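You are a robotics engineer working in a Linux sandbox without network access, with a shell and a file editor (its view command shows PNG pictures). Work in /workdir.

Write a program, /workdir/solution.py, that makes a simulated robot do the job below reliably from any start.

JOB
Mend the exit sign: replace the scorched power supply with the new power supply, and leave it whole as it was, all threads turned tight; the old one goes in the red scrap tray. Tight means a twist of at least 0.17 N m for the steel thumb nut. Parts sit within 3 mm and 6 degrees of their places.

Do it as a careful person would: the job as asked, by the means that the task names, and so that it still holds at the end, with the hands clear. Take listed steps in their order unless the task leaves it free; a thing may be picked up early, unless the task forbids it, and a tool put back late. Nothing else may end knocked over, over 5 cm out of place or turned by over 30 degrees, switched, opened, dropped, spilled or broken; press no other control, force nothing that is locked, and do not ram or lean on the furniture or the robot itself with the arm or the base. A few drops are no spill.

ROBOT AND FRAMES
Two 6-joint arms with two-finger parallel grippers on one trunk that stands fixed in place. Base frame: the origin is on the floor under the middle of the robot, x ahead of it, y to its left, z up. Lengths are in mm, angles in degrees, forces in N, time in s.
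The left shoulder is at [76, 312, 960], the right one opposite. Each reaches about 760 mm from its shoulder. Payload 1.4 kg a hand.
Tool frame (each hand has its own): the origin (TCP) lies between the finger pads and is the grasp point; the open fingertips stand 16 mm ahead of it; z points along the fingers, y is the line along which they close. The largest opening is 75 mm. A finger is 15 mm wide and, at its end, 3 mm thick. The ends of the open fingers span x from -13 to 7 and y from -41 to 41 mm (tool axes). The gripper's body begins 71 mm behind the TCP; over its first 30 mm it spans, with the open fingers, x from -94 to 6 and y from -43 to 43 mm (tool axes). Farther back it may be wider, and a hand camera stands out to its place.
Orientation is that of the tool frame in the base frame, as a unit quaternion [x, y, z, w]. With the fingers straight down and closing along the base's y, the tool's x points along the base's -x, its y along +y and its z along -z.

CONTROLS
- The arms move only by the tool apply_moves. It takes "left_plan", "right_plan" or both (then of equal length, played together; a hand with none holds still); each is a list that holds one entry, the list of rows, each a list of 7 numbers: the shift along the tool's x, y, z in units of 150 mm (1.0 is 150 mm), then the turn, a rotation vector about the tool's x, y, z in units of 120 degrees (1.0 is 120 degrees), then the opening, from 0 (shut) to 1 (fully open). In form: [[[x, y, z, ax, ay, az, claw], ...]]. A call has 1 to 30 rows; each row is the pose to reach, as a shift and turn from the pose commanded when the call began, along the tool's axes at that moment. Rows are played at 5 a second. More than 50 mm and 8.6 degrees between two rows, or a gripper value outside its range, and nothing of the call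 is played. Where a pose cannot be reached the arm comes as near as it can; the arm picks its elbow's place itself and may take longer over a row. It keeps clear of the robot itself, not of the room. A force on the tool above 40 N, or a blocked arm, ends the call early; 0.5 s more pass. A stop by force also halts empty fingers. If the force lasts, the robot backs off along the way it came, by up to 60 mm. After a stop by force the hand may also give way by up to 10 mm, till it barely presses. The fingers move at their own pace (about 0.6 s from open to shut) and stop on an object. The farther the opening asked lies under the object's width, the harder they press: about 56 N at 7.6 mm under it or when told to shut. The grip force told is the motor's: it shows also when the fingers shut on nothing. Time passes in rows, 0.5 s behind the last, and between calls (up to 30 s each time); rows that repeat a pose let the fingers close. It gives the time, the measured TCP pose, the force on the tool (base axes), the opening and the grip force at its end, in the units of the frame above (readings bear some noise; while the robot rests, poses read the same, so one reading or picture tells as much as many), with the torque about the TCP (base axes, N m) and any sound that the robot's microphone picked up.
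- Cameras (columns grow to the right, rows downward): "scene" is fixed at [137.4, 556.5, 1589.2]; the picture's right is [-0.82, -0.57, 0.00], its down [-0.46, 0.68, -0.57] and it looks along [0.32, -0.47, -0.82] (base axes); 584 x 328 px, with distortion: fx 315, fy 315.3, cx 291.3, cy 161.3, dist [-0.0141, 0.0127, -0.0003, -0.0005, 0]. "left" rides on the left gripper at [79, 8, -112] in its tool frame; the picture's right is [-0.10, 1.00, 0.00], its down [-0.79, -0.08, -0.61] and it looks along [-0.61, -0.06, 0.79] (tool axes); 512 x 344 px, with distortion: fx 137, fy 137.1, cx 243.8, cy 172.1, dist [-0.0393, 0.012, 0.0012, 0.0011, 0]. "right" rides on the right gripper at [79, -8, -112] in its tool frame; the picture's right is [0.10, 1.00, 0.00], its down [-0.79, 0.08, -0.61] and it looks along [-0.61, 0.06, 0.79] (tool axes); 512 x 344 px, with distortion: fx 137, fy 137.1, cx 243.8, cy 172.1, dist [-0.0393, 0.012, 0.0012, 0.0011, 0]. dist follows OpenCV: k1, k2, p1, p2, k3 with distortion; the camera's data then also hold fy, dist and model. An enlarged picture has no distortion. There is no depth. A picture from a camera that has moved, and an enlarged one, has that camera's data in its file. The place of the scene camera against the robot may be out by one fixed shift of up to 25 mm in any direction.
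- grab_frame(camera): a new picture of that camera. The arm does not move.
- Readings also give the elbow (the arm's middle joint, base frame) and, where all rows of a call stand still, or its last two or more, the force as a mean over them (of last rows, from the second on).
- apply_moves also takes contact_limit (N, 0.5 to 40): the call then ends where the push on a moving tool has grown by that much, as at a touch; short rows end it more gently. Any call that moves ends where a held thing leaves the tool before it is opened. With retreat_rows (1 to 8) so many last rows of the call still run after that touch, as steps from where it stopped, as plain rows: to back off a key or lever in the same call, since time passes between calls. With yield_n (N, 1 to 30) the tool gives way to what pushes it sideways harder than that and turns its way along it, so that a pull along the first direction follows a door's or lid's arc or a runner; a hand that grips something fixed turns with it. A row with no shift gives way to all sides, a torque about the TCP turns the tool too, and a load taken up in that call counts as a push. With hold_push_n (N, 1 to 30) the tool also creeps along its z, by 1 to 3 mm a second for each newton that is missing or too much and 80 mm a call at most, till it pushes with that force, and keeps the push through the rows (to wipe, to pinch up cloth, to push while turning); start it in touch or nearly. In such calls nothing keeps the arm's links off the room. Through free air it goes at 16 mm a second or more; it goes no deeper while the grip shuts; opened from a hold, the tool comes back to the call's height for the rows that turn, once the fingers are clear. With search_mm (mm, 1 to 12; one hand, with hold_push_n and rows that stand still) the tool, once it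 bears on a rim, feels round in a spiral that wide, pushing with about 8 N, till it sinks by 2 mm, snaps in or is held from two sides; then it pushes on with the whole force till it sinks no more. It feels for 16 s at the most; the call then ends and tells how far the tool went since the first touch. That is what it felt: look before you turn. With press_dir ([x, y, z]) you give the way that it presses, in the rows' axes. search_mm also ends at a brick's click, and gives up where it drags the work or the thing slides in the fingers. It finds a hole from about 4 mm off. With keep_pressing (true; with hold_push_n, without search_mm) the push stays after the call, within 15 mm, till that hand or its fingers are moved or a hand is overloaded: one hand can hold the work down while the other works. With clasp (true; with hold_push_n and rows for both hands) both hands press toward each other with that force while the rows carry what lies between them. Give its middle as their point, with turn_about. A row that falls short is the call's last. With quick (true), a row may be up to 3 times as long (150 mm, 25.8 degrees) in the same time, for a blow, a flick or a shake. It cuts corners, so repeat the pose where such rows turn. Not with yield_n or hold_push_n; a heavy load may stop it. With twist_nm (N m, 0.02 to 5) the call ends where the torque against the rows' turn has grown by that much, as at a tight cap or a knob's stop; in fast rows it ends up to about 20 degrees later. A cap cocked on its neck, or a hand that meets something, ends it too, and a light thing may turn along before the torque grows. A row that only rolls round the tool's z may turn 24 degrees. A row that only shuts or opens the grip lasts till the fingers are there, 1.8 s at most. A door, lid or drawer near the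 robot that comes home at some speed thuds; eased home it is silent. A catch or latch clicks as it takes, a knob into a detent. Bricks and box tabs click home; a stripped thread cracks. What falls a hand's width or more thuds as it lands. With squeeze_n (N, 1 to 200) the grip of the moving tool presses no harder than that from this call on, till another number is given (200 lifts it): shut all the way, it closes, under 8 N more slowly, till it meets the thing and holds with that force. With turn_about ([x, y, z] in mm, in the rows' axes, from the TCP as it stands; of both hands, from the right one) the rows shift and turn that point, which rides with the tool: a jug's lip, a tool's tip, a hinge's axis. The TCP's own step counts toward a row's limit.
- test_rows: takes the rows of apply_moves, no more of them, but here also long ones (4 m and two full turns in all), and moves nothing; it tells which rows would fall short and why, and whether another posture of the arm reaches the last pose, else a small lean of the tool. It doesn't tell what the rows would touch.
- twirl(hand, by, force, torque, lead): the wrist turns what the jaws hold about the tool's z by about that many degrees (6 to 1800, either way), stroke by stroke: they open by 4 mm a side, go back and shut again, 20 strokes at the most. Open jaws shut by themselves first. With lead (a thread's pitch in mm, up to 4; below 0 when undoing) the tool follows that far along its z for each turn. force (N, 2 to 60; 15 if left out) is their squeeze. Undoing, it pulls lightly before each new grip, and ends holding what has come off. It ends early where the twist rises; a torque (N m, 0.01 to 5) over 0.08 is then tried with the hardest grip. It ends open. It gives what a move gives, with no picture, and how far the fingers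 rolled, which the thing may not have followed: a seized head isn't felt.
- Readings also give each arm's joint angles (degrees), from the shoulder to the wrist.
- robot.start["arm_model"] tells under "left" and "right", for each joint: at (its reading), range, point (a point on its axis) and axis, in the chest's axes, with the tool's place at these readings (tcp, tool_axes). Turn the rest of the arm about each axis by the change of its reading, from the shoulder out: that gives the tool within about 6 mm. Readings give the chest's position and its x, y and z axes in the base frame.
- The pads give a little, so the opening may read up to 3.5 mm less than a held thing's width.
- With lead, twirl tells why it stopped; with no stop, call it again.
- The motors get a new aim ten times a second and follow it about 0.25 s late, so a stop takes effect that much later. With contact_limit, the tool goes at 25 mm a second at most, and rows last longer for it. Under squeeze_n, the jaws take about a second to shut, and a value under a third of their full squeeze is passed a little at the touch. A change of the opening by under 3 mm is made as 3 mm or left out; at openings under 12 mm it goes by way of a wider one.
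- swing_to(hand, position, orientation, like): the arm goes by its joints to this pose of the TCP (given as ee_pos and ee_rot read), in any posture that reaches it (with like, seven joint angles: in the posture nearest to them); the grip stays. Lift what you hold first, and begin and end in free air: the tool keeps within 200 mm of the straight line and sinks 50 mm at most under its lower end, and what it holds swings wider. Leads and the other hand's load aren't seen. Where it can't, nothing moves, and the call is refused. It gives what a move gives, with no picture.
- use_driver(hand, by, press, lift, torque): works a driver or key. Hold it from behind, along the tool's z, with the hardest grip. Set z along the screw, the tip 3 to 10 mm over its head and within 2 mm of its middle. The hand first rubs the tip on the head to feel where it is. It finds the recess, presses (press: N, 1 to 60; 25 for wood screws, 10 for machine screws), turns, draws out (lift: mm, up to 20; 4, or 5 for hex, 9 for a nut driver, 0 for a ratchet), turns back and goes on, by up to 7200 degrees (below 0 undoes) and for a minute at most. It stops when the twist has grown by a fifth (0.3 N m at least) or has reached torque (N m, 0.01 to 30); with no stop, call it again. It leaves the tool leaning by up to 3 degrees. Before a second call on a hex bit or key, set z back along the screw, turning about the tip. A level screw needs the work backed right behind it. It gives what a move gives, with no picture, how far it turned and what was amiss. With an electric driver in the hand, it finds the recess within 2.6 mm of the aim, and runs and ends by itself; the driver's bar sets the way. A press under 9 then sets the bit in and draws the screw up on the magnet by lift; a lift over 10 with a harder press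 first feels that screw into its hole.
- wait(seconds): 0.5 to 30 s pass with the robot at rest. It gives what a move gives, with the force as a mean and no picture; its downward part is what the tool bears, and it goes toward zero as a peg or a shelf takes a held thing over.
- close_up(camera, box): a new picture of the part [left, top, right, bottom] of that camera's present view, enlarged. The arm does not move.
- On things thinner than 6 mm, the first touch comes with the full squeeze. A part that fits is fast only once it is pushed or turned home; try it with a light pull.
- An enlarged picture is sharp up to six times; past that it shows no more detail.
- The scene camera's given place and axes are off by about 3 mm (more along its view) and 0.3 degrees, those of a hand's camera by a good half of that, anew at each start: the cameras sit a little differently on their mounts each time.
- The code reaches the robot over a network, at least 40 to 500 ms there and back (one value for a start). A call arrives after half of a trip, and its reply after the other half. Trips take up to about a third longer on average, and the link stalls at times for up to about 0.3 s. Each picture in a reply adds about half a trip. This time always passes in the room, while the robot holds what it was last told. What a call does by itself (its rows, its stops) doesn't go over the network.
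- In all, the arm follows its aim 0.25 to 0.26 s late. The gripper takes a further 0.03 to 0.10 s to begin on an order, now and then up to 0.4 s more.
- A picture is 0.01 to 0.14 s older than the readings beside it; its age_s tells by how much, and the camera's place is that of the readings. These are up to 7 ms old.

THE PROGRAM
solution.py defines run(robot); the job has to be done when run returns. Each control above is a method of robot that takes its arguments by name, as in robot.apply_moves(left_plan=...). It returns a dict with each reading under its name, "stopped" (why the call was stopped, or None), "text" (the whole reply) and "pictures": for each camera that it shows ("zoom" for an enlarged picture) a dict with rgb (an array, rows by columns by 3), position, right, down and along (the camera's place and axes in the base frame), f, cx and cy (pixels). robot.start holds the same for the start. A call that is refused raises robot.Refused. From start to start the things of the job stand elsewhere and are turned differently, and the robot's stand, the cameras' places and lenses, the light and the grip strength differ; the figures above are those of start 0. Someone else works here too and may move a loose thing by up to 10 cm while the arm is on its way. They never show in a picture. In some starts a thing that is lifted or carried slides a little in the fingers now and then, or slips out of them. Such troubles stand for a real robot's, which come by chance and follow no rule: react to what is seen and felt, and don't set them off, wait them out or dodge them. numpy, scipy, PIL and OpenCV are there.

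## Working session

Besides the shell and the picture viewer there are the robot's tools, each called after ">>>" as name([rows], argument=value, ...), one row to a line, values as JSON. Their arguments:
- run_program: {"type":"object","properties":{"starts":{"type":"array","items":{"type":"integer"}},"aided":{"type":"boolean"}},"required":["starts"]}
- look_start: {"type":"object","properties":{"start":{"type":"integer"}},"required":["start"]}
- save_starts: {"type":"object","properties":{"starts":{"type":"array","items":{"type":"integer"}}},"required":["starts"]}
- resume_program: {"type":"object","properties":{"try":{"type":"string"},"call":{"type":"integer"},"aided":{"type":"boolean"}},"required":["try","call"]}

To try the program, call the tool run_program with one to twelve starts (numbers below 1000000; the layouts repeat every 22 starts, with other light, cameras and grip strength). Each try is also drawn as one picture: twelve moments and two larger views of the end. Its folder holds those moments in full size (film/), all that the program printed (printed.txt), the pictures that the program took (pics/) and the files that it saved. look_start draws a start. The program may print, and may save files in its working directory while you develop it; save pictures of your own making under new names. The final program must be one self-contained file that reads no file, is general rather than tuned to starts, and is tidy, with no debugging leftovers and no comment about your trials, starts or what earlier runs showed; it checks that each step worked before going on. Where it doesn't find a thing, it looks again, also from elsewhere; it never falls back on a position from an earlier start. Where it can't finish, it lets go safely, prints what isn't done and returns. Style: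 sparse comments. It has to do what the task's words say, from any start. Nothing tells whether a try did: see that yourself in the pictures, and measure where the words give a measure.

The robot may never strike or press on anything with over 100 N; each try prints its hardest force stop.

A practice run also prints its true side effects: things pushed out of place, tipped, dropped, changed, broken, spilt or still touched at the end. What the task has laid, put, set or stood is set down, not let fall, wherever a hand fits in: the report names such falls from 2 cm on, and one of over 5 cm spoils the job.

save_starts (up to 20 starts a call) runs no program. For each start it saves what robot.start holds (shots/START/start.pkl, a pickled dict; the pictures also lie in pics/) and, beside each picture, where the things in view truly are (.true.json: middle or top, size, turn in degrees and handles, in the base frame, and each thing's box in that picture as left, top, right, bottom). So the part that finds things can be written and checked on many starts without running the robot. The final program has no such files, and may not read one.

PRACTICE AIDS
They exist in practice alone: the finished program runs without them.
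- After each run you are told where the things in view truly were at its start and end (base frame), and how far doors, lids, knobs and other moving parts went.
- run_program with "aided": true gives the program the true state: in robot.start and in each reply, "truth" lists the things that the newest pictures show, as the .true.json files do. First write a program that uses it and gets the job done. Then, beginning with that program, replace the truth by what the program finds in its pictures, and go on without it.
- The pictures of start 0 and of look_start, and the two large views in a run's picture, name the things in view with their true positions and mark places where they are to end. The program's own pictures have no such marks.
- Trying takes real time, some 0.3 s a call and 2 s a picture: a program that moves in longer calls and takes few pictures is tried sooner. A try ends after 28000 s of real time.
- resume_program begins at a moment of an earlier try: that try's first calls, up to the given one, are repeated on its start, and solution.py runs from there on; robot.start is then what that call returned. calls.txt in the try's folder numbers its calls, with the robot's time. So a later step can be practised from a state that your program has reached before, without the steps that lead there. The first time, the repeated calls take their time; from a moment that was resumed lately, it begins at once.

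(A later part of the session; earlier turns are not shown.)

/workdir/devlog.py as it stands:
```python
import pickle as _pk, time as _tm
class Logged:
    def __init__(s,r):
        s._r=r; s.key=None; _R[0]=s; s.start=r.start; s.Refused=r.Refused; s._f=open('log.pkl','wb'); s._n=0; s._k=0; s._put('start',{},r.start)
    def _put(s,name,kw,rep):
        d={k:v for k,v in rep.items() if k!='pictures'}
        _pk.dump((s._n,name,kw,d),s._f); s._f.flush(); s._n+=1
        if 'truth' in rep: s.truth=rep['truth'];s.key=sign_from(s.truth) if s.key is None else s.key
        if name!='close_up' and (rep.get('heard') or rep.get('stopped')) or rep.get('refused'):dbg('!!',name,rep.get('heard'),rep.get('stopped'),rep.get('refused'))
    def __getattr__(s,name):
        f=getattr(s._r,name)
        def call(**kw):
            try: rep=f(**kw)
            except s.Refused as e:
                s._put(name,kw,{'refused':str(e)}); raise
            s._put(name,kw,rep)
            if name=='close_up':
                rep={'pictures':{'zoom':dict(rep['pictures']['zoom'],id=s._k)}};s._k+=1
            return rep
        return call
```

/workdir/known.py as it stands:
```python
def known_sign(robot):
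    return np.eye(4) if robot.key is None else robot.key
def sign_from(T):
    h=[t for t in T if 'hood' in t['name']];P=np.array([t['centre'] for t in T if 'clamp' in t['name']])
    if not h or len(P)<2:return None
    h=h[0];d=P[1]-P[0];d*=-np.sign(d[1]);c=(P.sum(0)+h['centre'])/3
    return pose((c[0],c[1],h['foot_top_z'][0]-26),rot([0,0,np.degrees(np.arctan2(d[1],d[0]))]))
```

```bash
cd /workdir && cat fin.sh mk.sh && wc -l src/*
```

```text
#!/bin/bash
cd /workdir; cat src/*.py | grep -v '#DEV' > solution.py; python3 -m py_compile solution.py
#!/bin/bash
cd /workdir; cat src/*.py dev.py devlog.py known.py "$@" > solution.py; python3 -m py_compile solution.py
   85 src/a_geom.py
  267 src/b_shapes.py
  202 src/c_vision.py
  282 src/d_arm.py
  313 src/e_bench.py
  206 src/f_plan.py
  450 src/g_job.py
 1805 total
```

```bash
cd /workdir && ./fin.sh; python3 lint.py; wc solution.py
```

```text
 1772 11019 89771 solution.py
```

```bash
cd /workdir && cat src/a_geom.py src/d_arm.py
```

```text
"""Mends the exit sign: takes it apart, swaps the power supply and builds it up again."""
import collections
import contextlib
import copy
import functools
import itertools

import cv2
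import numpy as np
from scipy.spatial.transform import Rotation


# ---------------------------------------------------------------- geometry (mm, degrees)

def rot(v):
    return cv2.Rodrigues(np.radians(np.asarray(v, float)))[0]


def rotvec(T):
    return Rotation.from_matrix(T[:3, :3]).as_rotvec(degrees=True)


def pose(p=(0, 0, 0), R=None):
    T = np.eye(4)
    T[:3, 3] = p
    if R is not None:
        T[:3, :3] = R
    return T


def shift(x=0.0, y=0.0, z=0.0):
    return pose((x, y, z))


def turn(x=0.0, y=0.0, z=0.0):
    return pose(R=rot((x, y, z)))


def inv(T):
    return np.linalg.inv(T)


def apply(T, points):
    return np.asarray(points, float) @ T[:3, :3].T + T[:3, 3]


def as_pose(v):
    return pose(v[:3], rot(v[3:]))


def as_vector(T):
    return np.r_[T[:3, 3], rotvec(T)]


def wrap(angle, period=360.0):
    return (angle + period / 2) % period - period / 2


def yaw_of(T):
    return bearing(T[:, 0])


def tilt_of(T):
    return np.degrees(np.arccos(np.clip(T[2, 2], -1, 1)))


def level(T):
    return pose(T[:3, 3]) @ turn(z=yaw_of(T))


def gap(A, B):
    """The shift and turn from A to B, in the axes that both are given in."""
    return np.r_[B[:3, 3] - A[:3, 3], rotvec(B[:3, :3] @ A[:3, :3].T)]


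def bearing(v):
    return np.degrees(np.arctan2(v[1], v[0]))


def norm(v):
    return np.linalg.norm(v, axis=-1)


def unit(v):
    return v / np.maximum(norm(v), 1e-9)[..., None]


# ---------------------------------------------------------------- the arms

JOINTS = [0, 1, 3, 4, 5, 6]
# How far each joint trails its command: against its motion, and always. Its stiffness in N m per degree.
DRAG = np.array([0.2, 0.82, 0.5, 0.36, 0.3, 0.38])
DROOP = np.array([0.0, -0.15, 0.0, 0.0, 0.0, 0.0])
STIFFNESS = np.radians([70, 70, 70, 10, 10, 10])
# Spread of an arm's unknowns: joint offsets, pose of its base, sag of three joints, place of the tool.
ERROR_SPREAD = np.r_[2, 2, 3, 3.5, 3, 3, 50, 50, 30, 0.2, 0.2, 6, 0.6, 0.6, 0.6, 0.7, 0.7, 0.7]
GEAR_PLAY = np.array([0.14, 0.06, 0.08, 0.14, 0.14, 0.16])
TRUNK = Body([box(-300, 150, -420, 420, 850, 895, OTHER), box(-300, 120, -360, 360, 850, 1020, OTHER)])
# In the tool frame: where the last two axes meet, and the middles of the hand's bulky parts.
WRIST, WRIST_LINK = np.array([-44.5, 0, -166.5, 1]), 74.0
WRIST_MOTOR = Body([disc(0, 0, 32, 38, 98, FINGER, count=8)], turn(y=-90)).cloud(14)
BULGES = np.array([(79, 0, -112, 1), (-70, -25, -85, 1), (-70, 25, -85, 1), (-44, 0, -170, 1)])


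class Trouble(Exception):
    """A step did not work out."""


class Arm:
    """One arm. Poses are the tool's true ones in the sign's frame, unless they are called nominal."""

    def __init__(self, robot, name):
        self.robot, self.name, self.reply = robot, name, robot.start
        self.side = -1 if name == "left" else 1
        model = robot.start["arm_model"][name]
        chest = pose(robot.start["chest position"], np.transpose(robot.start["chest axes"]))
        self.zero = np.array(model["at"])[JOINTS]
        self.limits = np.array(model["range"])[JOINTS] + (2.0, -2.0)
        self.points = apply(chest, np.array(model["point"])[JOINTS])
        self.axes = unit(np.array(model["axis"])[JOINTS] @ chest[:3, :3].T)
        self.home = as_pose(as_vector(chest @ pose(model["tcp"], np.transpose(model["tool_axes"]))))
        upper, fore = unit(np.diff(self.points[1:4], axis=0))
        self.limits[2, 0] = self.zero[2] - np.degrees(np.arccos(upper @ fore)) + 14
        self.lens = Picture(robot.start["pictures"][name])
        self.mount = inv(self.read()) @ self.lens.T
        self.opening, self.in_step, self.heard = 75.0, False, ""
        self.walls = np.full(2, np.inf)
        self.take(robot.start)
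        self.command, self.q_command = self.read(), self.q
        self.set_base(np.eye(4))

    def set_base(self, base):
        self.base, self.correction, self.sightings = base, np.eye(4), []
        self.errors, self.doubt = np.zeros(len(ERROR_SPREAD)), np.diag(ERROR_SPREAD ** 2)

    def read(self):
        axes = Rotation.from_quat(self.reply[self.name + "_ee_rot"]).as_matrix()
        return pose(self.reply[self.name + "_ee_pos"], axes)

    @property
    def width(self):
        return self.reply[self.name + "_width"]

    @property
    def twist(self):
        return self.reply[self.name + "_wrist_torque"][2]

    @property
    def tool(self):
        return self.forward(self.q)[0] @ self.correction

    @property
    def stand(self):
        """The robot's base frame in the sign's frame."""
        return as_pose(self.errors[6:12]) @ self.base

    def overreach(self, T):
        """How far a pose lies on the other arm's side."""
        return self.side * apply(inv(self.stand), T[..., :3, 3])[..., 1]

    def gripper(self):
        return Body(gripper_solids(round(self.width, 1)), self.tool)

    def nominal(self, q):
        """The tool's pose in the base frame as the robot reckons it, and its Jacobian."""
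        R, t, axes, points = np.eye(3), np.zeros(3), [], []
        for axis, point, angle in zip(self.axes, self.points, q - self.zero):
            axes.append(R @ axis)
            points.append(R @ point + t)
            R = R @ rot(axis * angle)
            t = points[-1] - R @ point
        T = pose(t, R) @ self.home
        return T, np.vstack([np.radians(np.cross(axes, T[:3, 3] - points)).T, np.transpose(axes)])

    def forward(self, q, errors=None):
        e = self.errors if errors is None else errors
        q = q + e[:6]
        q[1:4] += e[12:15] * self.nominal(q)[1][2, 1:4] / 8
        T, J = self.nominal(q)
        base = as_pose(e[6:12]) @ self.base
        return base @ T @ pose(e[15:18]), (base[:3, :3] @ J.reshape(2, 3, 6)).reshape(6, 6)

    def link_angles(self, T):
        """The angles of the links, elbow up, for nominal poses."""
        wrist = (T @ WRIST)[..., :3] - self.points[0]
        out = unit(wrist * (1, 1, 0))
        side, up = np.cross((0, 0, 1), out), np.array([0, 0, 1])
        along = [(T[..., :3, 2] * axis).sum(-1) for axis in (out, side, -up)]
        pitch = np.arctan2(along[0], along[2])
        across = np.cos(pitch)[..., None] * out + np.sin(pitch)[..., None] * up
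        shoulder = self.points[1] - self.points[0]
        r = norm(wrist[..., :2]) - WRIST_LINK * np.sin(pitch) - norm(shoulder[:2])
        h = wrist[..., 2] + WRIST_LINK * np.cos(pitch) - shoulder[2]
        upper, fore = norm(np.diff(self.points[1:4], axis=0))
        bend = np.arccos(np.clip((r * r + h * h - upper ** 2 - fore ** 2) / (2 * upper * fore), -1, 1))
        lean = np.arctan2(r, h) - np.arctan2(fore * np.sin(bend), upper + fore * np.cos(bend))
        roll = np.arctan2((T[..., :3, 1] * across).sum(-1), -(T[..., :3, 0] * across).sum(-1))
        heading, sway = np.arctan2(out[..., 1], out[..., 0]), np.arcsin(np.clip(along[1], -1, 1))
        return np.degrees(np.stack([heading * self.side, lean, bend, -pitch - lean - bend,
                                    -sway * self.side, roll * self.side], -1))

    def hull(self, T, points):
        """Where the tool's points lie at a pose, and those of the wrist's motor, which does not roll with it."""
        roll = self.link_angles(inv(self.stand) @ T)[5] * self.side
        return apply(T, np.vstack([points, apply(pose(WRIST[:3]) @ turn(z=-roll), WRIST_MOTOR)]))

    def posture(self, T):
        """Joint angles for poses, to about a degree."""
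        return self.zero + self.link_angles(inv(self.stand) @ T) - self.link_angles(self.home) - self.errors[:6]

    def solve(self, T):
        q = self.posture(T)
        for _ in range(8):
            at, J = self.forward(q)
            miss = gap(at, T)
            if np.abs(miss).max() < 0.02:
                return q
            q = np.clip(q + np.linalg.solve(J.T @ J + 1e-4 * np.eye(6), J.T @ miss), *self.limits.T)
        raise Trouble(f"a pose is out of the {self.name} arm's reach")

    def leeway(self, T):
        """How much nearer to the trunk, the walls or the bench the hand's bulky parts might come at these poses."""
        bulges = np.swapaxes(T @ BULGES.T, -1, -2)[..., :3]
        to_trunk, to_walls = TRUNK.distance(apply(inv(self.stand), bulges)), (self.walls - bulges[..., :2]).min(-1)
        return np.where(bulges[..., 2] < 36, 0, np.minimum(to_trunk - 42, to_walls - 55)).min(-1)

    def strain(self, T):
        """Grows as poses near the joints' limits, the trunk or the walls; infinite where they can't be held."""
        q, free = self.posture(T), self.leeway(T)[..., None]
        room = np.concatenate([np.minimum(q - self.limits[:, 0], self.limits[:, 1] - q), free / 3], -1)
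        return np.where(room.min(-1) < 2.5, np.inf, (np.maximum(14 - room, 0) ** 2).sum(-1) / 10)

    def spread(self):
        """How far the tool may be from where it is thought to be."""
        at, J = self.forward(self.q)
        slope = np.column_stack([gap(at, self.forward(self.q, self.errors + 0.01 * d)[0]) / 0.01
                                 for d in np.eye(len(self.errors))])
        return 1.3 * np.sqrt(np.diag(slope @ self.doubt @ slope.T) + ((J * GEAR_PLAY) ** 2).sum(1))

    def learn(self, seen, covariance):
        """Refits the arm's errors to all the poses at which the tool has been seen."""
        J = self.forward(self.q)[1] * GEAR_PLAY
        whiten = inv(np.linalg.cholesky(J @ J.T + 6 * covariance + np.diag([0.05] * 3 + [0.003] * 3)))
        self.sightings = [s for s in self.sightings if np.abs(s[0] - self.q).max() > 5][-20:] + [(self.q, seen, whiten)]

        def residuals(e):
            misses = [W @ gap(self.forward(q, e)[0], T) for q, T, W in self.sightings]
            return np.concatenate(misses + [e / ERROR_SPREAD])

        for _ in range(3 if len(self.sightings) < 4 else 1):
            r = residuals(self.errors)
            slope = np.column_stack([(residuals(self.errors + 0.01 * d) - r) / 0.01 for d in np.eye(len(self.errors))])
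            self.doubt = inv(slope.T @ slope)
            self.errors = self.errors - self.doubt @ slope.T @ r

    def call(self, control, **arguments):
        try:
            return getattr(self.robot, control)(**arguments)
        except self.robot.Refused as refusal:
            raise Trouble(str(refusal))

    def take(self, reply):
        self.reply = reply
        self.heard += str(reply.get("heard") or "")
        angles = np.array(reply[self.name + "_joint angles"])[JOINTS]
        at, J = self.nominal(angles)
        weight = np.r_[3.0, 3.0, 3.0, 8.0, 8.0, 8.0]
        self.q = angles + np.linalg.lstsq(np.vstack([J * weight[:, None], 12 * np.eye(6)]),
                                          np.r_[gap(at, self.read()) * weight, np.zeros(6)], rcond=None)[0]

    def swing(self, q):
        """Goes by the joints, which also makes the robot's commanded pose known."""
        T = self.nominal(q)[0]
        self.take(self.call("swing_to", hand=self.name, position=T[:3, 3].tolist(), like=np.insert(q, 2, 0).tolist(),
                            orientation=Rotation.from_matrix(T[:3, :3]).as_quat().tolist()))
        self.settle(q)
        self.in_step = True

    def settle(self, q):
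        """Notes what the robot is commanded to after a call that should have ended at q."""
        stop = self.reply["stopped"] or next((key for key in self.reply if "out of reach" in key), None)
        self.q_command = self.q if stop else q
        self.command = self.nominal(self.q_command)[0]
        if stop:
            self.in_step = False
            raise Trouble(stop)

    def play(self, commands, opening=None, **options):
        """Sets the fingers, then sends joint commands as rows."""
        before = self.q_command
        poses = []
        if opening not in (None, self.opening):
            self.opening, poses = opening, [before]
        for q in commands:
            step = gap(self.nominal(before)[0], self.nominal(q)[0])
            count = int(np.ceil(max(norm(step[:3]) / 45, norm(step[3:]) / 8.2, 0.01)))
            poses += [before + (q - before) * k / count for k in range(1, count + 1)]
            before = q
        while poses:
            steps = [as_vector(inv(self.command) @ self.nominal(q)[0]) for q in poses[:30]]
            rows = [[*(step[:3] / 150).tolist(), *(step[3:] / 120).tolist(), float(self.opening / 75)]
                    for step in itertools.takewhile(lambda step: norm(step[3:]) < 170, steps)]
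            self.take(self.call("apply_moves", **{self.name + "_plan": [rows]}, **options))
            self.settle(poses[len(rows) - 1])
            poses = poses[len(rows):]

    def follow(self, path, **options):
        """Goes through joint angles, one row each, leading each joint by its drag and easing off at the end."""
        path = [self.q, *path]
        path[-1:] = [path[-1] + s * (path[-2] - path[-1]) for s in (0.4, 0.1, 0)]
        lead, commands = np.clip(self.q_command - self.q - DROOP, -DRAG, DRAG), []
        for before, q in zip(path, path[1:]):
            lead = np.clip(lead + 6 * (q - before), -DRAG, DRAG)
            commands.append(q + lead + DROOP)
        self.play(commands, **options)

    def trace(self, q, poses, pace):
        """Joint angles, row by row, on straight lines from q through the poses."""
        path = []
        for A, B in zip([self.forward(q)[0], *poses], poses):
            step = gap(A, B)
            count = int(max(norm(step[:3]) / pace, norm(step[3:]) / 7.5)) + 1
            path += [self.solve(pose(A[:3, 3] + s * step[:3], rot(s * step[3:]) @ A[:3, :3]))
                     for s in np.arange(1, count + 1) / count]
        return path

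    def move(self, *poses, pace=8.0, **options):
        self.follow(self.trace(self.q, [T @ inv(self.correction) for T in poses], pace), **options)

    def rise(self, height, pace=8.0):
        self.move(shift(z=height) @ self.tool, pace=pace)

    def slopes(self, point):
        """The Jacobian of a point that rides with the tool."""
        J = self.forward(self.q)[1]
        return np.vstack([J[:3] + np.radians(np.cross(J[3:].T, point - self.tool[:3, 3])).T, J[3:]])

    def tap(self, point, miss, high, low):
        """Hops by the shoulder up to one height and down to another, while the wrist makes up for a miss."""
        J, shoulder = self.slopes(point), np.eye(6)[1]
        aim = self.q_command + np.r_[0, 0, 0, np.linalg.solve(J[[0, 1, 5], 3:], miss[[0, 1, 5]])]
        aim[1] = self.q[1] + DROOP[1]
        up = [aim + shoulder * ((high - point[2]) / J[2, 1] - DRAG[1])] * 3
        self.play(up + [aim + shoulder * ((z - point[2]) / J[2, 1] + DRAG[1]) for z in np.linspace(high, low, 5)])

    def press(self, point, force):
        """Presses down (N) at a point that something holds still."""
        give = -force * np.degrees(self.slopes(point)[2]) / 1000 / STIFFNESS
        self.play(np.linspace(self.q_command, self.q + DROOP + give + DRAG * np.clip(3 * give, -1, 1), 5)[1:])

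    def grip(self, opening, **options):
        self.play([], opening, **options)

    def picture(self, points=None):
        """An undistorted picture from the hand's camera that frames those of the points that are in view."""
        size = self.lens.size
        self.lens.T = self.tool @ self.mount
        uv, zoom = np.array([(0, 0), size]), 1.0
        if points is not None and self.lens.shows(points, 0).any():
            points = points[self.lens.shows(points, 0)]
            uv, zoom = self.lens.project(points), np.clip(self.lens.pixel_size(points).mean() / 0.35, 2, 6)
        half = size / 2 * np.clip((np.ptp(uv, axis=0) / size).max() + 0.06, 1 / zoom, 0.95)
        centre = np.clip((uv.min(0) + uv.max(0)) / 2, half, size - half)
        frame = [int(round(v)) for v in (*(centre - half), *(centre + half))]
        picture = Picture(self.call("close_up", camera=self.name, box=frame)["pictures"]["zoom"])
        picture.T = self.lens.T
        return picture
```

```bash
cd /workdir && cat src/g_job.py
```

```text
# ---------------------------------------------------------------- the job

RETRIES = 7
VANTAGES = ((60, -150, 200), (290, -110, 200), (170, -50, 260))
SQUEEZE, HOOD_SQUEEZE = 40, 30
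# The twist reading (N m) that leaves a nut well over 0.17 N m, the wrist's friction allowed for.
TIGHT = 0.34


class Job(Planner):
    def lookout(self, arm, target, place=(320, 250, 1020)):
        """Joint angles from which a hand, out of the other's way, looks at a point."""
        place = np.array(place) * (1, -arm.side, 1)
        way = apply(inv(arm.stand), target) - place
        nearer = max(norm(way[:2]) - 450, 0)
        pitch = np.clip(bearing((80 - way[2], 110 + norm(way[:2]) - nearer)) - 18, 15, 38)
        place, yaw = place + nearer * unit(way * (1, 1, 0)), np.clip(bearing(way), -60, 60) - 90
        tools = np.array([arm.stand @ hand(place - (0, 0, 8 * k), yaw, pitch + 3 * k) for k in range(8)])
        return arm.solve(tools[(arm.strain(tools) + 2 * np.arange(8)).argmin()])

    def withdraw(self, arm, *others_goal):
        """Takes a hand to its lookout, which is the farther out the farther the other hand comes over."""
        other = self.other(arm)
        over = max(other.overreach(T) for T in (other.tool, *others_goal))
        q = self.lookout(arm, (170 * arm.side, -20, 0))
        q[0] -= 0 if over < 70 else 24 if over < 160 else 48
        for _ in range(8):
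            if arm.hull(arm.forward(q)[0], gripper_points(75))[:, 0].max() > arm.walls[0] - 22:
                q[0] += 8
        if np.abs(q - arm.q).max() > 4:
            self.travel(arm, arm.forward(q)[0])

    def withdraw_all(self, arms):
        for arm in sorted(arms, key=lambda arm: -arm.overreach(arm.tool)):
            self.withdraw(arm)
        for arm in arms:
            self.look(arm)

    def approach(self, arm, goal):
        self.withdraw(self.other(arm), goal)
        self.travel(arm, goal)

    def travel(self, arm, goal):
        if not arm.in_step:
            with contextlib.suppress(Trouble):
                arm.swing(arm.q)
        arm.correction = np.eye(4)
        arm.follow(self.route(arm, goal))
        dbg("arrived", gap(arm.tool, goal))  #DEV
        if norm(gap(arm.tool, goal) * (1, 1, 1, 3, 3, 3)) > 24:
            arm.in_step = False
            raise Trouble(f"the {arm.name} hand has not got to its place")

    def get_bearings(self):
        for arm in self.arms:
            arm.set_base(np.eye(4))
            arm.swing(self.lookout(arm, (550, 0, 750)))
        for arm in self.arms:
            self.calibrate(arm)
            for y in (-300, 300, 0, None):
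                if self.find_sign(arm):
                    break
                if y is None:
                    raise Trouble(f"the {arm.name} hand's camera does not show the sign")
                arm.swing(self.lookout(arm, (600, y, 750), (350, 220, 1000)))
        self.survey()
        self.make_room()

    def survey(self):
        """Looks over the whole bench from both sides, and for whatever is missing."""
        free = [arm for arm in self.arms if not self.held(arm)]
        self.withdraw_all(free)
        views = [(arm, arm.picture(FLOOR_POINTS)) for arm in free]
        for part in self.parts:
            if not (part.found or self.find(part, views)):
                self.search(part, free)
        self.chart([picture for _, picture in views])
        dump_chart(self, "survey")  #DEV

    def search(self, part, arms):
        """Looks for a part from other places than the lookouts."""
        for (x, y, z), arm in itertools.product(VANTAGES, arms):
            tools = np.array([hand((arm.side * x, y, z), yaw * arm.side, pitch)
                              for yaw in (15, 40, -10) for pitch in (25, 40)])
            with contextlib.suppress(Trouble):
                self.approach(arm, tools[arm.strain(tools).argmin()])
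                self.look(arm)
                if self.find(part, [(arm, arm.picture(FLOOR_POINTS))]):
                    return
        raise Trouble(f"the {part.name} is not to be seen")

    def recover(self):
        """Takes stock after a step has failed: frees the hands that carry nothing and looks round."""
        for arm in self.arms:
            arm.take(arm.call("wait", seconds=0.5))
            arm.in_step = False
            for part in self.held(arm):
                if not part.fits(arm.width):
                    part.give_to(None)
                    part.found = False
            if not self.held(arm) and arm.opening == 0:
                arm.grip(min(arm.width + 12, 75))
        self.survey()

    def attempt(self, step, *arguments):
        self.failed_holds = []
        for tries_left in range(RETRIES, -1, -1):
            try:
                if tries_left < RETRIES and self.bare.any():
                    self.recover()
                return step(*arguments)
            except (Trouble, ValueError):
                dbg("TROUBLE", why())  #DEV
                if not tries_left:
                    raise

    def make_room(self):
        self.reserved = []
        for part, goals in ((self.new, self.home_of), (self.hood, self.spots), (self.old, self.spots_in_tray)):
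            self.reserve(part, self.plan(part, goals(part), but=[*self.nuts, *self.clamps, self.hood, self.old]))

    def home_of(self, part):
        yaws = range(0, 360, 15) if part.solids is NUT else [0]
        return np.array([part.home @ turn(z=yaw) for yaw in yaws]), np.zeros(len(yaws))

    def spot(self, arm, part, within):
        """Looks at a part at rest from a hand that is near it."""
        picture = self.look(arm, apply(part.T, part.points * 1.2))
        lean = 0.3 + tilt_of(part.T) // 4
        spread = (within, within, lean + (0.2 if picture.sure else 1.7), lean, lean, 0.1 if part.round else 5)
        if part.over_home(part.T) and picture.sure:
            spread = (1, 1, 3, 1, 1, 3)
            if part.solids is NUT:
                part.T, spread = shift(z=part.lift) @ part.home, (0.5, 0.6, 5, 0.3, 0.3, 0.1)
            elif part.lift < 4 and norm(gap(part.home, part.T)[3:]) < 8:
                part.T, spread = part.home, (0.6, 0.6, 2, 1, 1, 3)
        ranges = (spread, within), (3 * np.array(spread), within + 8)
        if not (self.measure(part, [picture], *ranges)
                or self.measure(part, [arm.picture(apply(part.T, part.points * 1.3))], *ranges)):
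            part.found = False
            part.missed_at.append(part.T[:3, 3])
            raise Trouble(f"the {part.name} is not where it was")
        if self.read_label(part, picture):
            raise Trouble(f"the {part.name} lies the other way round")

    def reach(self, arm, part, grasp):
        """Brings the open fingers round a part."""
        arm.opening = part.opening
        top = max(part.rim - part.T[2, 3], 0) if part.over_home(part.T) else 0
        hover = shift(z=max(top, part.height) - part.grip_height + 26)
        self.approach(arm, hover @ part.T @ grasp)
        self.spot(arm, part, 12)
        arm.move(hover @ part.T @ grasp, part.T @ grasp)
        lead = np.zeros(3)
        for tries in range(8):
            self.spot(arm, part, 4)
            miss = gap(arm.tool, part.T @ grasp)[:3]
            dbg("reach", part.name, miss)  #DEV
            if norm(miss[:2]) < 3 and abs(miss[2]) < 2.5:
                return
            lead += np.clip(miss, -3, 3) * 0.4 * (tries > 0)
            arm.move(pose(lead) @ part.T @ grasp)
        raise Trouble(f"the fingers do not get round the {part.name}")

    def check_hold(self, arm, part):
        if not part.fits(arm.width):
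            raise Trouble(f"the {part.name} is not between the fingers")

    def take(self, arm, part, grasp):
        """Notes the part as held, squared up between the pads, and lifts it clear."""
        part.give_to(arm)
        part.missed_at = []
        part.place = as_pose(as_vector(part.place @ grasp) * (1, 1, 1, 0, 1, 0)) @ inv(grasp)
        part.place[1, 3] -= apply(part.place, (0, 0, part.grip_height))[1]
        free = max(part.rim * part.over_home(part.T), part.T[2, 3])
        # The soft arm pulls the harder the higher it aims.
        for beyond in (14, 28, 44, 62, 75):
            arm.rise(free + beyond - part.T[2, 3], pace=5)
            self.check_hold(arm, part)
            if part.T[2, 3] > free + 6:
                return
        part.give_to(None)
        raise Trouble(f"the {part.name} does not come loose")

    def pick(self, arm, part, grasp):
        self.reach(arm, part, grasp)
        arm.grip(0, squeeze_n=HOOD_SQUEEZE if part is self.hood else SQUEEZE)
        self.check_hold(arm, part)
        self.take(arm, part, grasp)

    def inspect(self, part):
        """Finds where a held part sits between the fingers, where it may have slid or swung; False if not seen."""
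        self.check_hold(part.arm, part)
        picture = self.look(part.arm, apply(part.T, part.points * 1.2))
        pads = part.arm.tool @ shift(z=10)
        slid = [((3, 1, 4, 1, 5, 1), 6, pads @ turn(y=swing) @ inv(pads) @ shift(z=-drop))
                for swing in (0, 10, -10) for drop in (0, 5, 10, 15) if drop < part.height - part.grip_height + 5]
        return self.measure(part, [picture], ((2, 0.5, 3, 0.7, 2.5, 0.7), 5), ((6, 1.5, 9, 3, 12, 3), 15), *slid[1:])

    def let_go(self, arm, part):
        part.give_to(None)
        top = max(part.T[2, 3] + part.height, part.rim * part.over_home(part.T))
        arm.move(shift(z=top + 32 - arm.tool[2, 3]) @ arm.tool, opening=part.opening)

    def set_down(self, part, place):
        arm = part.arm
        # The place stays barred if setting down there fails.
        self.reserved.append((None, Body(part.solids, place)))
        self.approach(arm, shift(z=38) @ place @ inv(part.place))
        seen = self.inspect(part)
        if place[2, 3] > 1:
            before = self.tray.T
            self.spot(arm, self.tray, 12)
            place = level(self.tray.T) @ inv(level(before)) @ place
        arm.move(*[shift(z=z) @ place @ inv(part.place) for z in (30, 8, 4, 2, 0, -2, -4)])
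        show(arm, f"down {gap(place, part.T)}")  #DEV
        self.check_hold(arm, part)
        if part.T[2, 3] > place[2, 3] + (6 if seen else 22):
            arm.rise(20)
            raise Trouble(f"the place for the {part.name} is not free")
        self.reserved.pop()
        T = level(part.T)
        self.let_go(arm, part)
        part.T = shift(z=place[2, 3] - T[2, 3]) @ T
        self.spot(arm, part, 6)

    def turn_over(self, part, place):
        """Lets a tipped part settle from a pose on its edge, and looks how it lies then."""
        arm = part.arm
        self.approach(arm, shift(z=30) @ place @ inv(part.place))
        self.look(arm)
        arm.move(*[shift(z=z) @ place @ inv(part.place) for z in (20, 0, -4)], pace=5)
        part.give_to(None)
        part.found = False
        arm.move(arm.tool @ shift(z=-35), shift(z=40) @ arm.tool @ shift(z=-45), opening=part.opening)
        self.survey()

    def hand_over(self, part):
        """Rights a long part by passing it from one hand to the other, and sets it down."""
        giver, grasp, _ = self.plan(part, self.spots(part))[0]
        self.failed_holds.append((giver, grasp))
        self.pick(giver, part, grasp)
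        self.inspect(part)
        taker, (place, grasp) = self.other(giver), self.meeting(part)
        self.approach(giver, place @ inv(part.place))
        self.travel(taker, part.T @ grasp @ BACK_OFF)
        taker.move(part.T @ grasp, opening=75)
        taker.grip(0, squeeze_n=HOOD_SQUEEZE)
        show(taker, f"handed {gap(taker.tool, part.T @ grasp)}")  #DEV
        if abs(taker.width - np.ptp(part.shape[0].corners[:, 1])) < 4:
            part.T = part.T @ lying(part.shape, part.lie)
            part.lay(UPRIGHT)
            part.give_to(taker)
        free = self.other(part.arm)
        free.move(free.tool @ BACK_OFF, opening=75)
        self.carry(part, self.spots)

    def feel_in(self, part, place):
        """Taps a part on its seat till it sinks, searching ever wider along the camera's line of sight."""
        arm = part.arm
        for tap in range(20):
            point, miss = part.T[:3, 3], gap(part.T, place)
            arc = arm.slopes(point)[:3, 1]
            if tap and part.solids is NUT:
                # The nut rests on the stud, and that height tells best how far it is from the camera.
                arc = apply(part.T, (0, 0, part.height)) - (arm.tool @ arm.mount)[:3, 3]
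            miss[:2] += (point[2] - part.rim) * arc[:2] / arc[2]
            miss[:2] += part.play * tap / 6 * np.sin(0.9 * tap) * unit(arm.tool[:2, 0])
            arm.tap(point, 0.7 * miss, max(part.rim, point[2] * (tap > 0)) + 2 + 2 * part.play, part.rim - 10)
            self.inspect(part)
            sunk = part.rim - part.T[2, 3]
            if sunk > min(0.5 * (part.rim - place[2, 3]), 4.5) + 1.5 * (part is self.hood):
                dbg("sunk", sunk, gap(part.T, place))  #DEV
                return
            dbg("tap", sunk, gap(part.T, place), tru(part))  #DEV
        raise Trouble(f"the {part.name} does not go into its seat")

    def snap_in(self, part):
        """Presses a part home till it snaps; between pushes it grips anew, as deep fingertips bear on the deck."""
        arm = part.arm
        for push in (10, 18, 0, 18, 24, 28):
            arm.press(part.T[:3, 3], push)
            show(arm, f"push {push} {gap(part.home, part.T)}")  #DEV
            if "snap" in arm.heard:
                break
            if not push:
                pads = apply(inv(part.place), (0, 0, 10))
                part.place = part.place @ shift(z=pads[2] - part.grip_height - 2)
                arm.move(part.home @ inv(part.place), opening=part.opening)
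                arm.grip(0)
        arm.press(part.T[:3, 3], 0)

    def seat(self, part, place):
        arm = part.arm
        arm.heard = ""
        self.approach(arm, shift(z=part.rim + 12 - place[2, 3]) @ place @ inv(part.place))
        if not self.inspect(part):
            raise Trouble(f"the {part.name} is not to be seen in the hand")
        arm.move(shift(z=part.rim + 5 - place[2, 3]) @ place @ inv(part.place))
        self.feel_in(part, place)
        for _ in range(5):
            arm.move(shift(z=(THREAD if part.solids is NUT else 0) - 3) @ place @ inv(part.place), pace=4)
            show(arm, f"down {gap(place, part.T)}")  #DEV
            if part.solids is not CLAMP or part.lift < 4:
                break
            # It binds on the stud: ease it and line it up again.
            arm.move(shift(z=part.lift + 6) @ place @ inv(part.place), pace=3)
            self.inspect(part)
        if part is self.new:
            self.snap_in(part)
        self.let_go(arm, part)
        part.loose = part is self.new and "snap" not in arm.heard
        self.spot(arm, part, 4)
        dbg("seated", gap(part.home, part.T), tru(part))  #DEV

    def carry(self, part, goals):
        for arm, grasp, place in self.plan(part, goals(part)):
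            self.failed_holds.append((arm, grasp))
            if not part.arm:
                self.pick(arm, part, grasp)
            if part.over_home(place):
                self.seat(part, place)
            elif tilt_of(place) > 30:
                self.turn_over(part, place)
            else:
                self.set_down(part, place)
            self.failed_holds.pop()
        self.reserved = [entry for entry in self.reserved if entry[0] is not part]

    def strokes(self, nut, way):
        """Turns a nut up (way 1) or down (way -1), in short pieces where it may get tight. Gives the arm after each."""
        arm, pitch, yaws = self.stroke(nut)
        yaws = yaws[::way]

        def tools(yaws, press=0):
            return [hand(apply(nut.T, (0, 0, nut.grip_height - press)), yaw, pitch) for yaw in yaws]

        outer = np.abs(yaws - 90 * np.sign(nut.home[0, 3])).argmin()
        self.reach(arm, nut, inv(nut.T) @ tools(yaws)[outer])
        arm.move(*tools(yaws[outer::-1]))
        for _ in range(int(4000 / np.ptp(yaws))):
            rest = yaws[1:]
            while len(rest):
                count = len(rest) if way > 0 or nut.lift > 1.6 else 4 if arm.twist < 0.14 else 1
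                piece, rest = rest[:count], rest[count:]
                arm.move(*tools(piece, 1.5 * (way < 0)), opening=0, squeeze_n=SQUEEZE)
                self.check_hold(arm, nut)
                nut.T = shift(z=np.clip(nut.lift + way * len(piece) * STROKE_STEP / 360, 0, THREAD)) @ nut.home
                dbg("stroke", arm.width, arm.twist, nut.lift, gap(tools(piece)[-1], arm.tool), tru(nut))  #DEV
                yield arm
            arm.move(*tools(yaws[:0:-1], -4), *tools(yaws[:1]), opening=nut.width + 12)
        raise Trouble(f"the {nut.name} turns without end")

    def unscrew(self, nut):
        for arm in self.strokes(nut, 1):
            if nut.lift > THREAD - 0.5:
                before = arm.tool
                arm.rise(9)
                if arm.tool[2, 3] - before[2, 3] > 5.5:
                    grasp = inv(nut.T) @ before
                    nut.T = arm.tool @ inv(grasp)
                    return self.take(arm, nut, grasp)
                arm.move(before)

    def screw_down(self, nut):
        arm = next(arm for arm in self.strokes(nut, -1) if arm.twist >= TIGHT)
        dbg("tight", arm.twist, arm.q_command - arm.q)  #DEV
        arm.press(nut.T[:3, 3], 0)
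        self.let_go(arm, nut)
        if nut.lift > 1:
            self.spot(arm, nut, 6)
        dbg("screwed", gap(nut.home, nut.T), tru(nut))  #DEV
        if nut.lift > 2:
            raise Trouble(f"the {nut.name} is stuck above its seat")

    def take_off(self, part):
        if part.solids is NUT and part.is_home():
            self.unscrew(part)
        if part.arm or Body(BOARD[:1]).distance(apply(part.T, part.points) * (1, 1, 0) + (0, 0, 5)).min() < 3:
            self.carry(part, self.spots)

    def scrap(self, part):
        def in_tray():
            return not part.arm and (np.abs(apply(inv(self.tray.T) @ part.T, part.points)) < (75, 58, 32)).all()

        if not in_tray():
            self.carry(part, self.spots_in_tray)
        if not in_tray():
            raise Trouble(f"the {part.name} does not lie in the tray")

    def put_in(self, part):
        if part.arm:
            self.carry(part, self.spots)
        for _ in range(2):
            if part.tipped and part is self.hood:
                self.hand_over(part)
            elif part.tipped:
                self.carry(part, self.spots_to_right)
        if not part.is_home() and not part.tipped:
            self.carry(part, self.home_of)
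        if not part.is_home():
            raise Trouble(f"the {part.name} does not sit in its place")

    def finish(self):
        self.withdraw_all(self.arms)
        for part in (self.hood, *self.clamps, *self.nuts):
            part.T = part.home
            pictures = [arm.picture(apply(part.T, part.points * 1.3)) for arm in self.arms]
            if not (self.measure(part, pictures, ((1, 1, 1, 1, 1, 3), 4)) and part.is_home()):
                raise Trouble(f"the {part.name} does not sit in its place")
            dbg("final", part.name, gap(part.home, part.T))  #DEV

    def steps(self):
        return [("find the sign, the new supply and the tray", self.get_bearings),
                *[(f"take off the {part.name}", self.take_off, part)
                  for part in (*self.nuts, *self.clamps[::-1], self.hood)],
                ("put the scorched supply in the tray", self.scrap, self.old),
                *[(f"put in the {part.name}", self.put_in, part) for part in (self.new, self.hood, *self.clamps)],
                *[(f"{verb} the {nut.name}", step, nut) for nut in self.nuts[::-1]
                  for verb, step in (("put on", self.put_in), ("tighten", self.screw_down))],
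                ("clear the hands and check the sign", self.finish)]

    def give_up(self):
        """Sets down what the hands hold, opens them and takes them out of the way."""
        for arm in self.arms:
            for part in self.held(arm):
                with contextlib.suppress(Trouble):
                    self.carry(part, self.spots)
                with contextlib.suppress(Trouble):
                    if part.arm:
                        arm.rise(-headroom(apply(part.T, part.points), self.heights()), pace=4)
                part.give_to(None)
            with contextlib.suppress(Trouble):
                arm.grip(min(arm.width + 15, 75))
                self.withdraw(arm)


def run(robot):
    job = Job(robot)
    steps = job.steps()
    for done, (_, *step) in enumerate(steps):
        try:
            job.attempt(*step)
        except Exception as trouble:
            job.give_up()
            print(f"Stopped: {trouble}. Not done: " + "; ".join(name for name, *_ in steps[done:]) + ".")
            return
    print("The exit sign is mended.")
```

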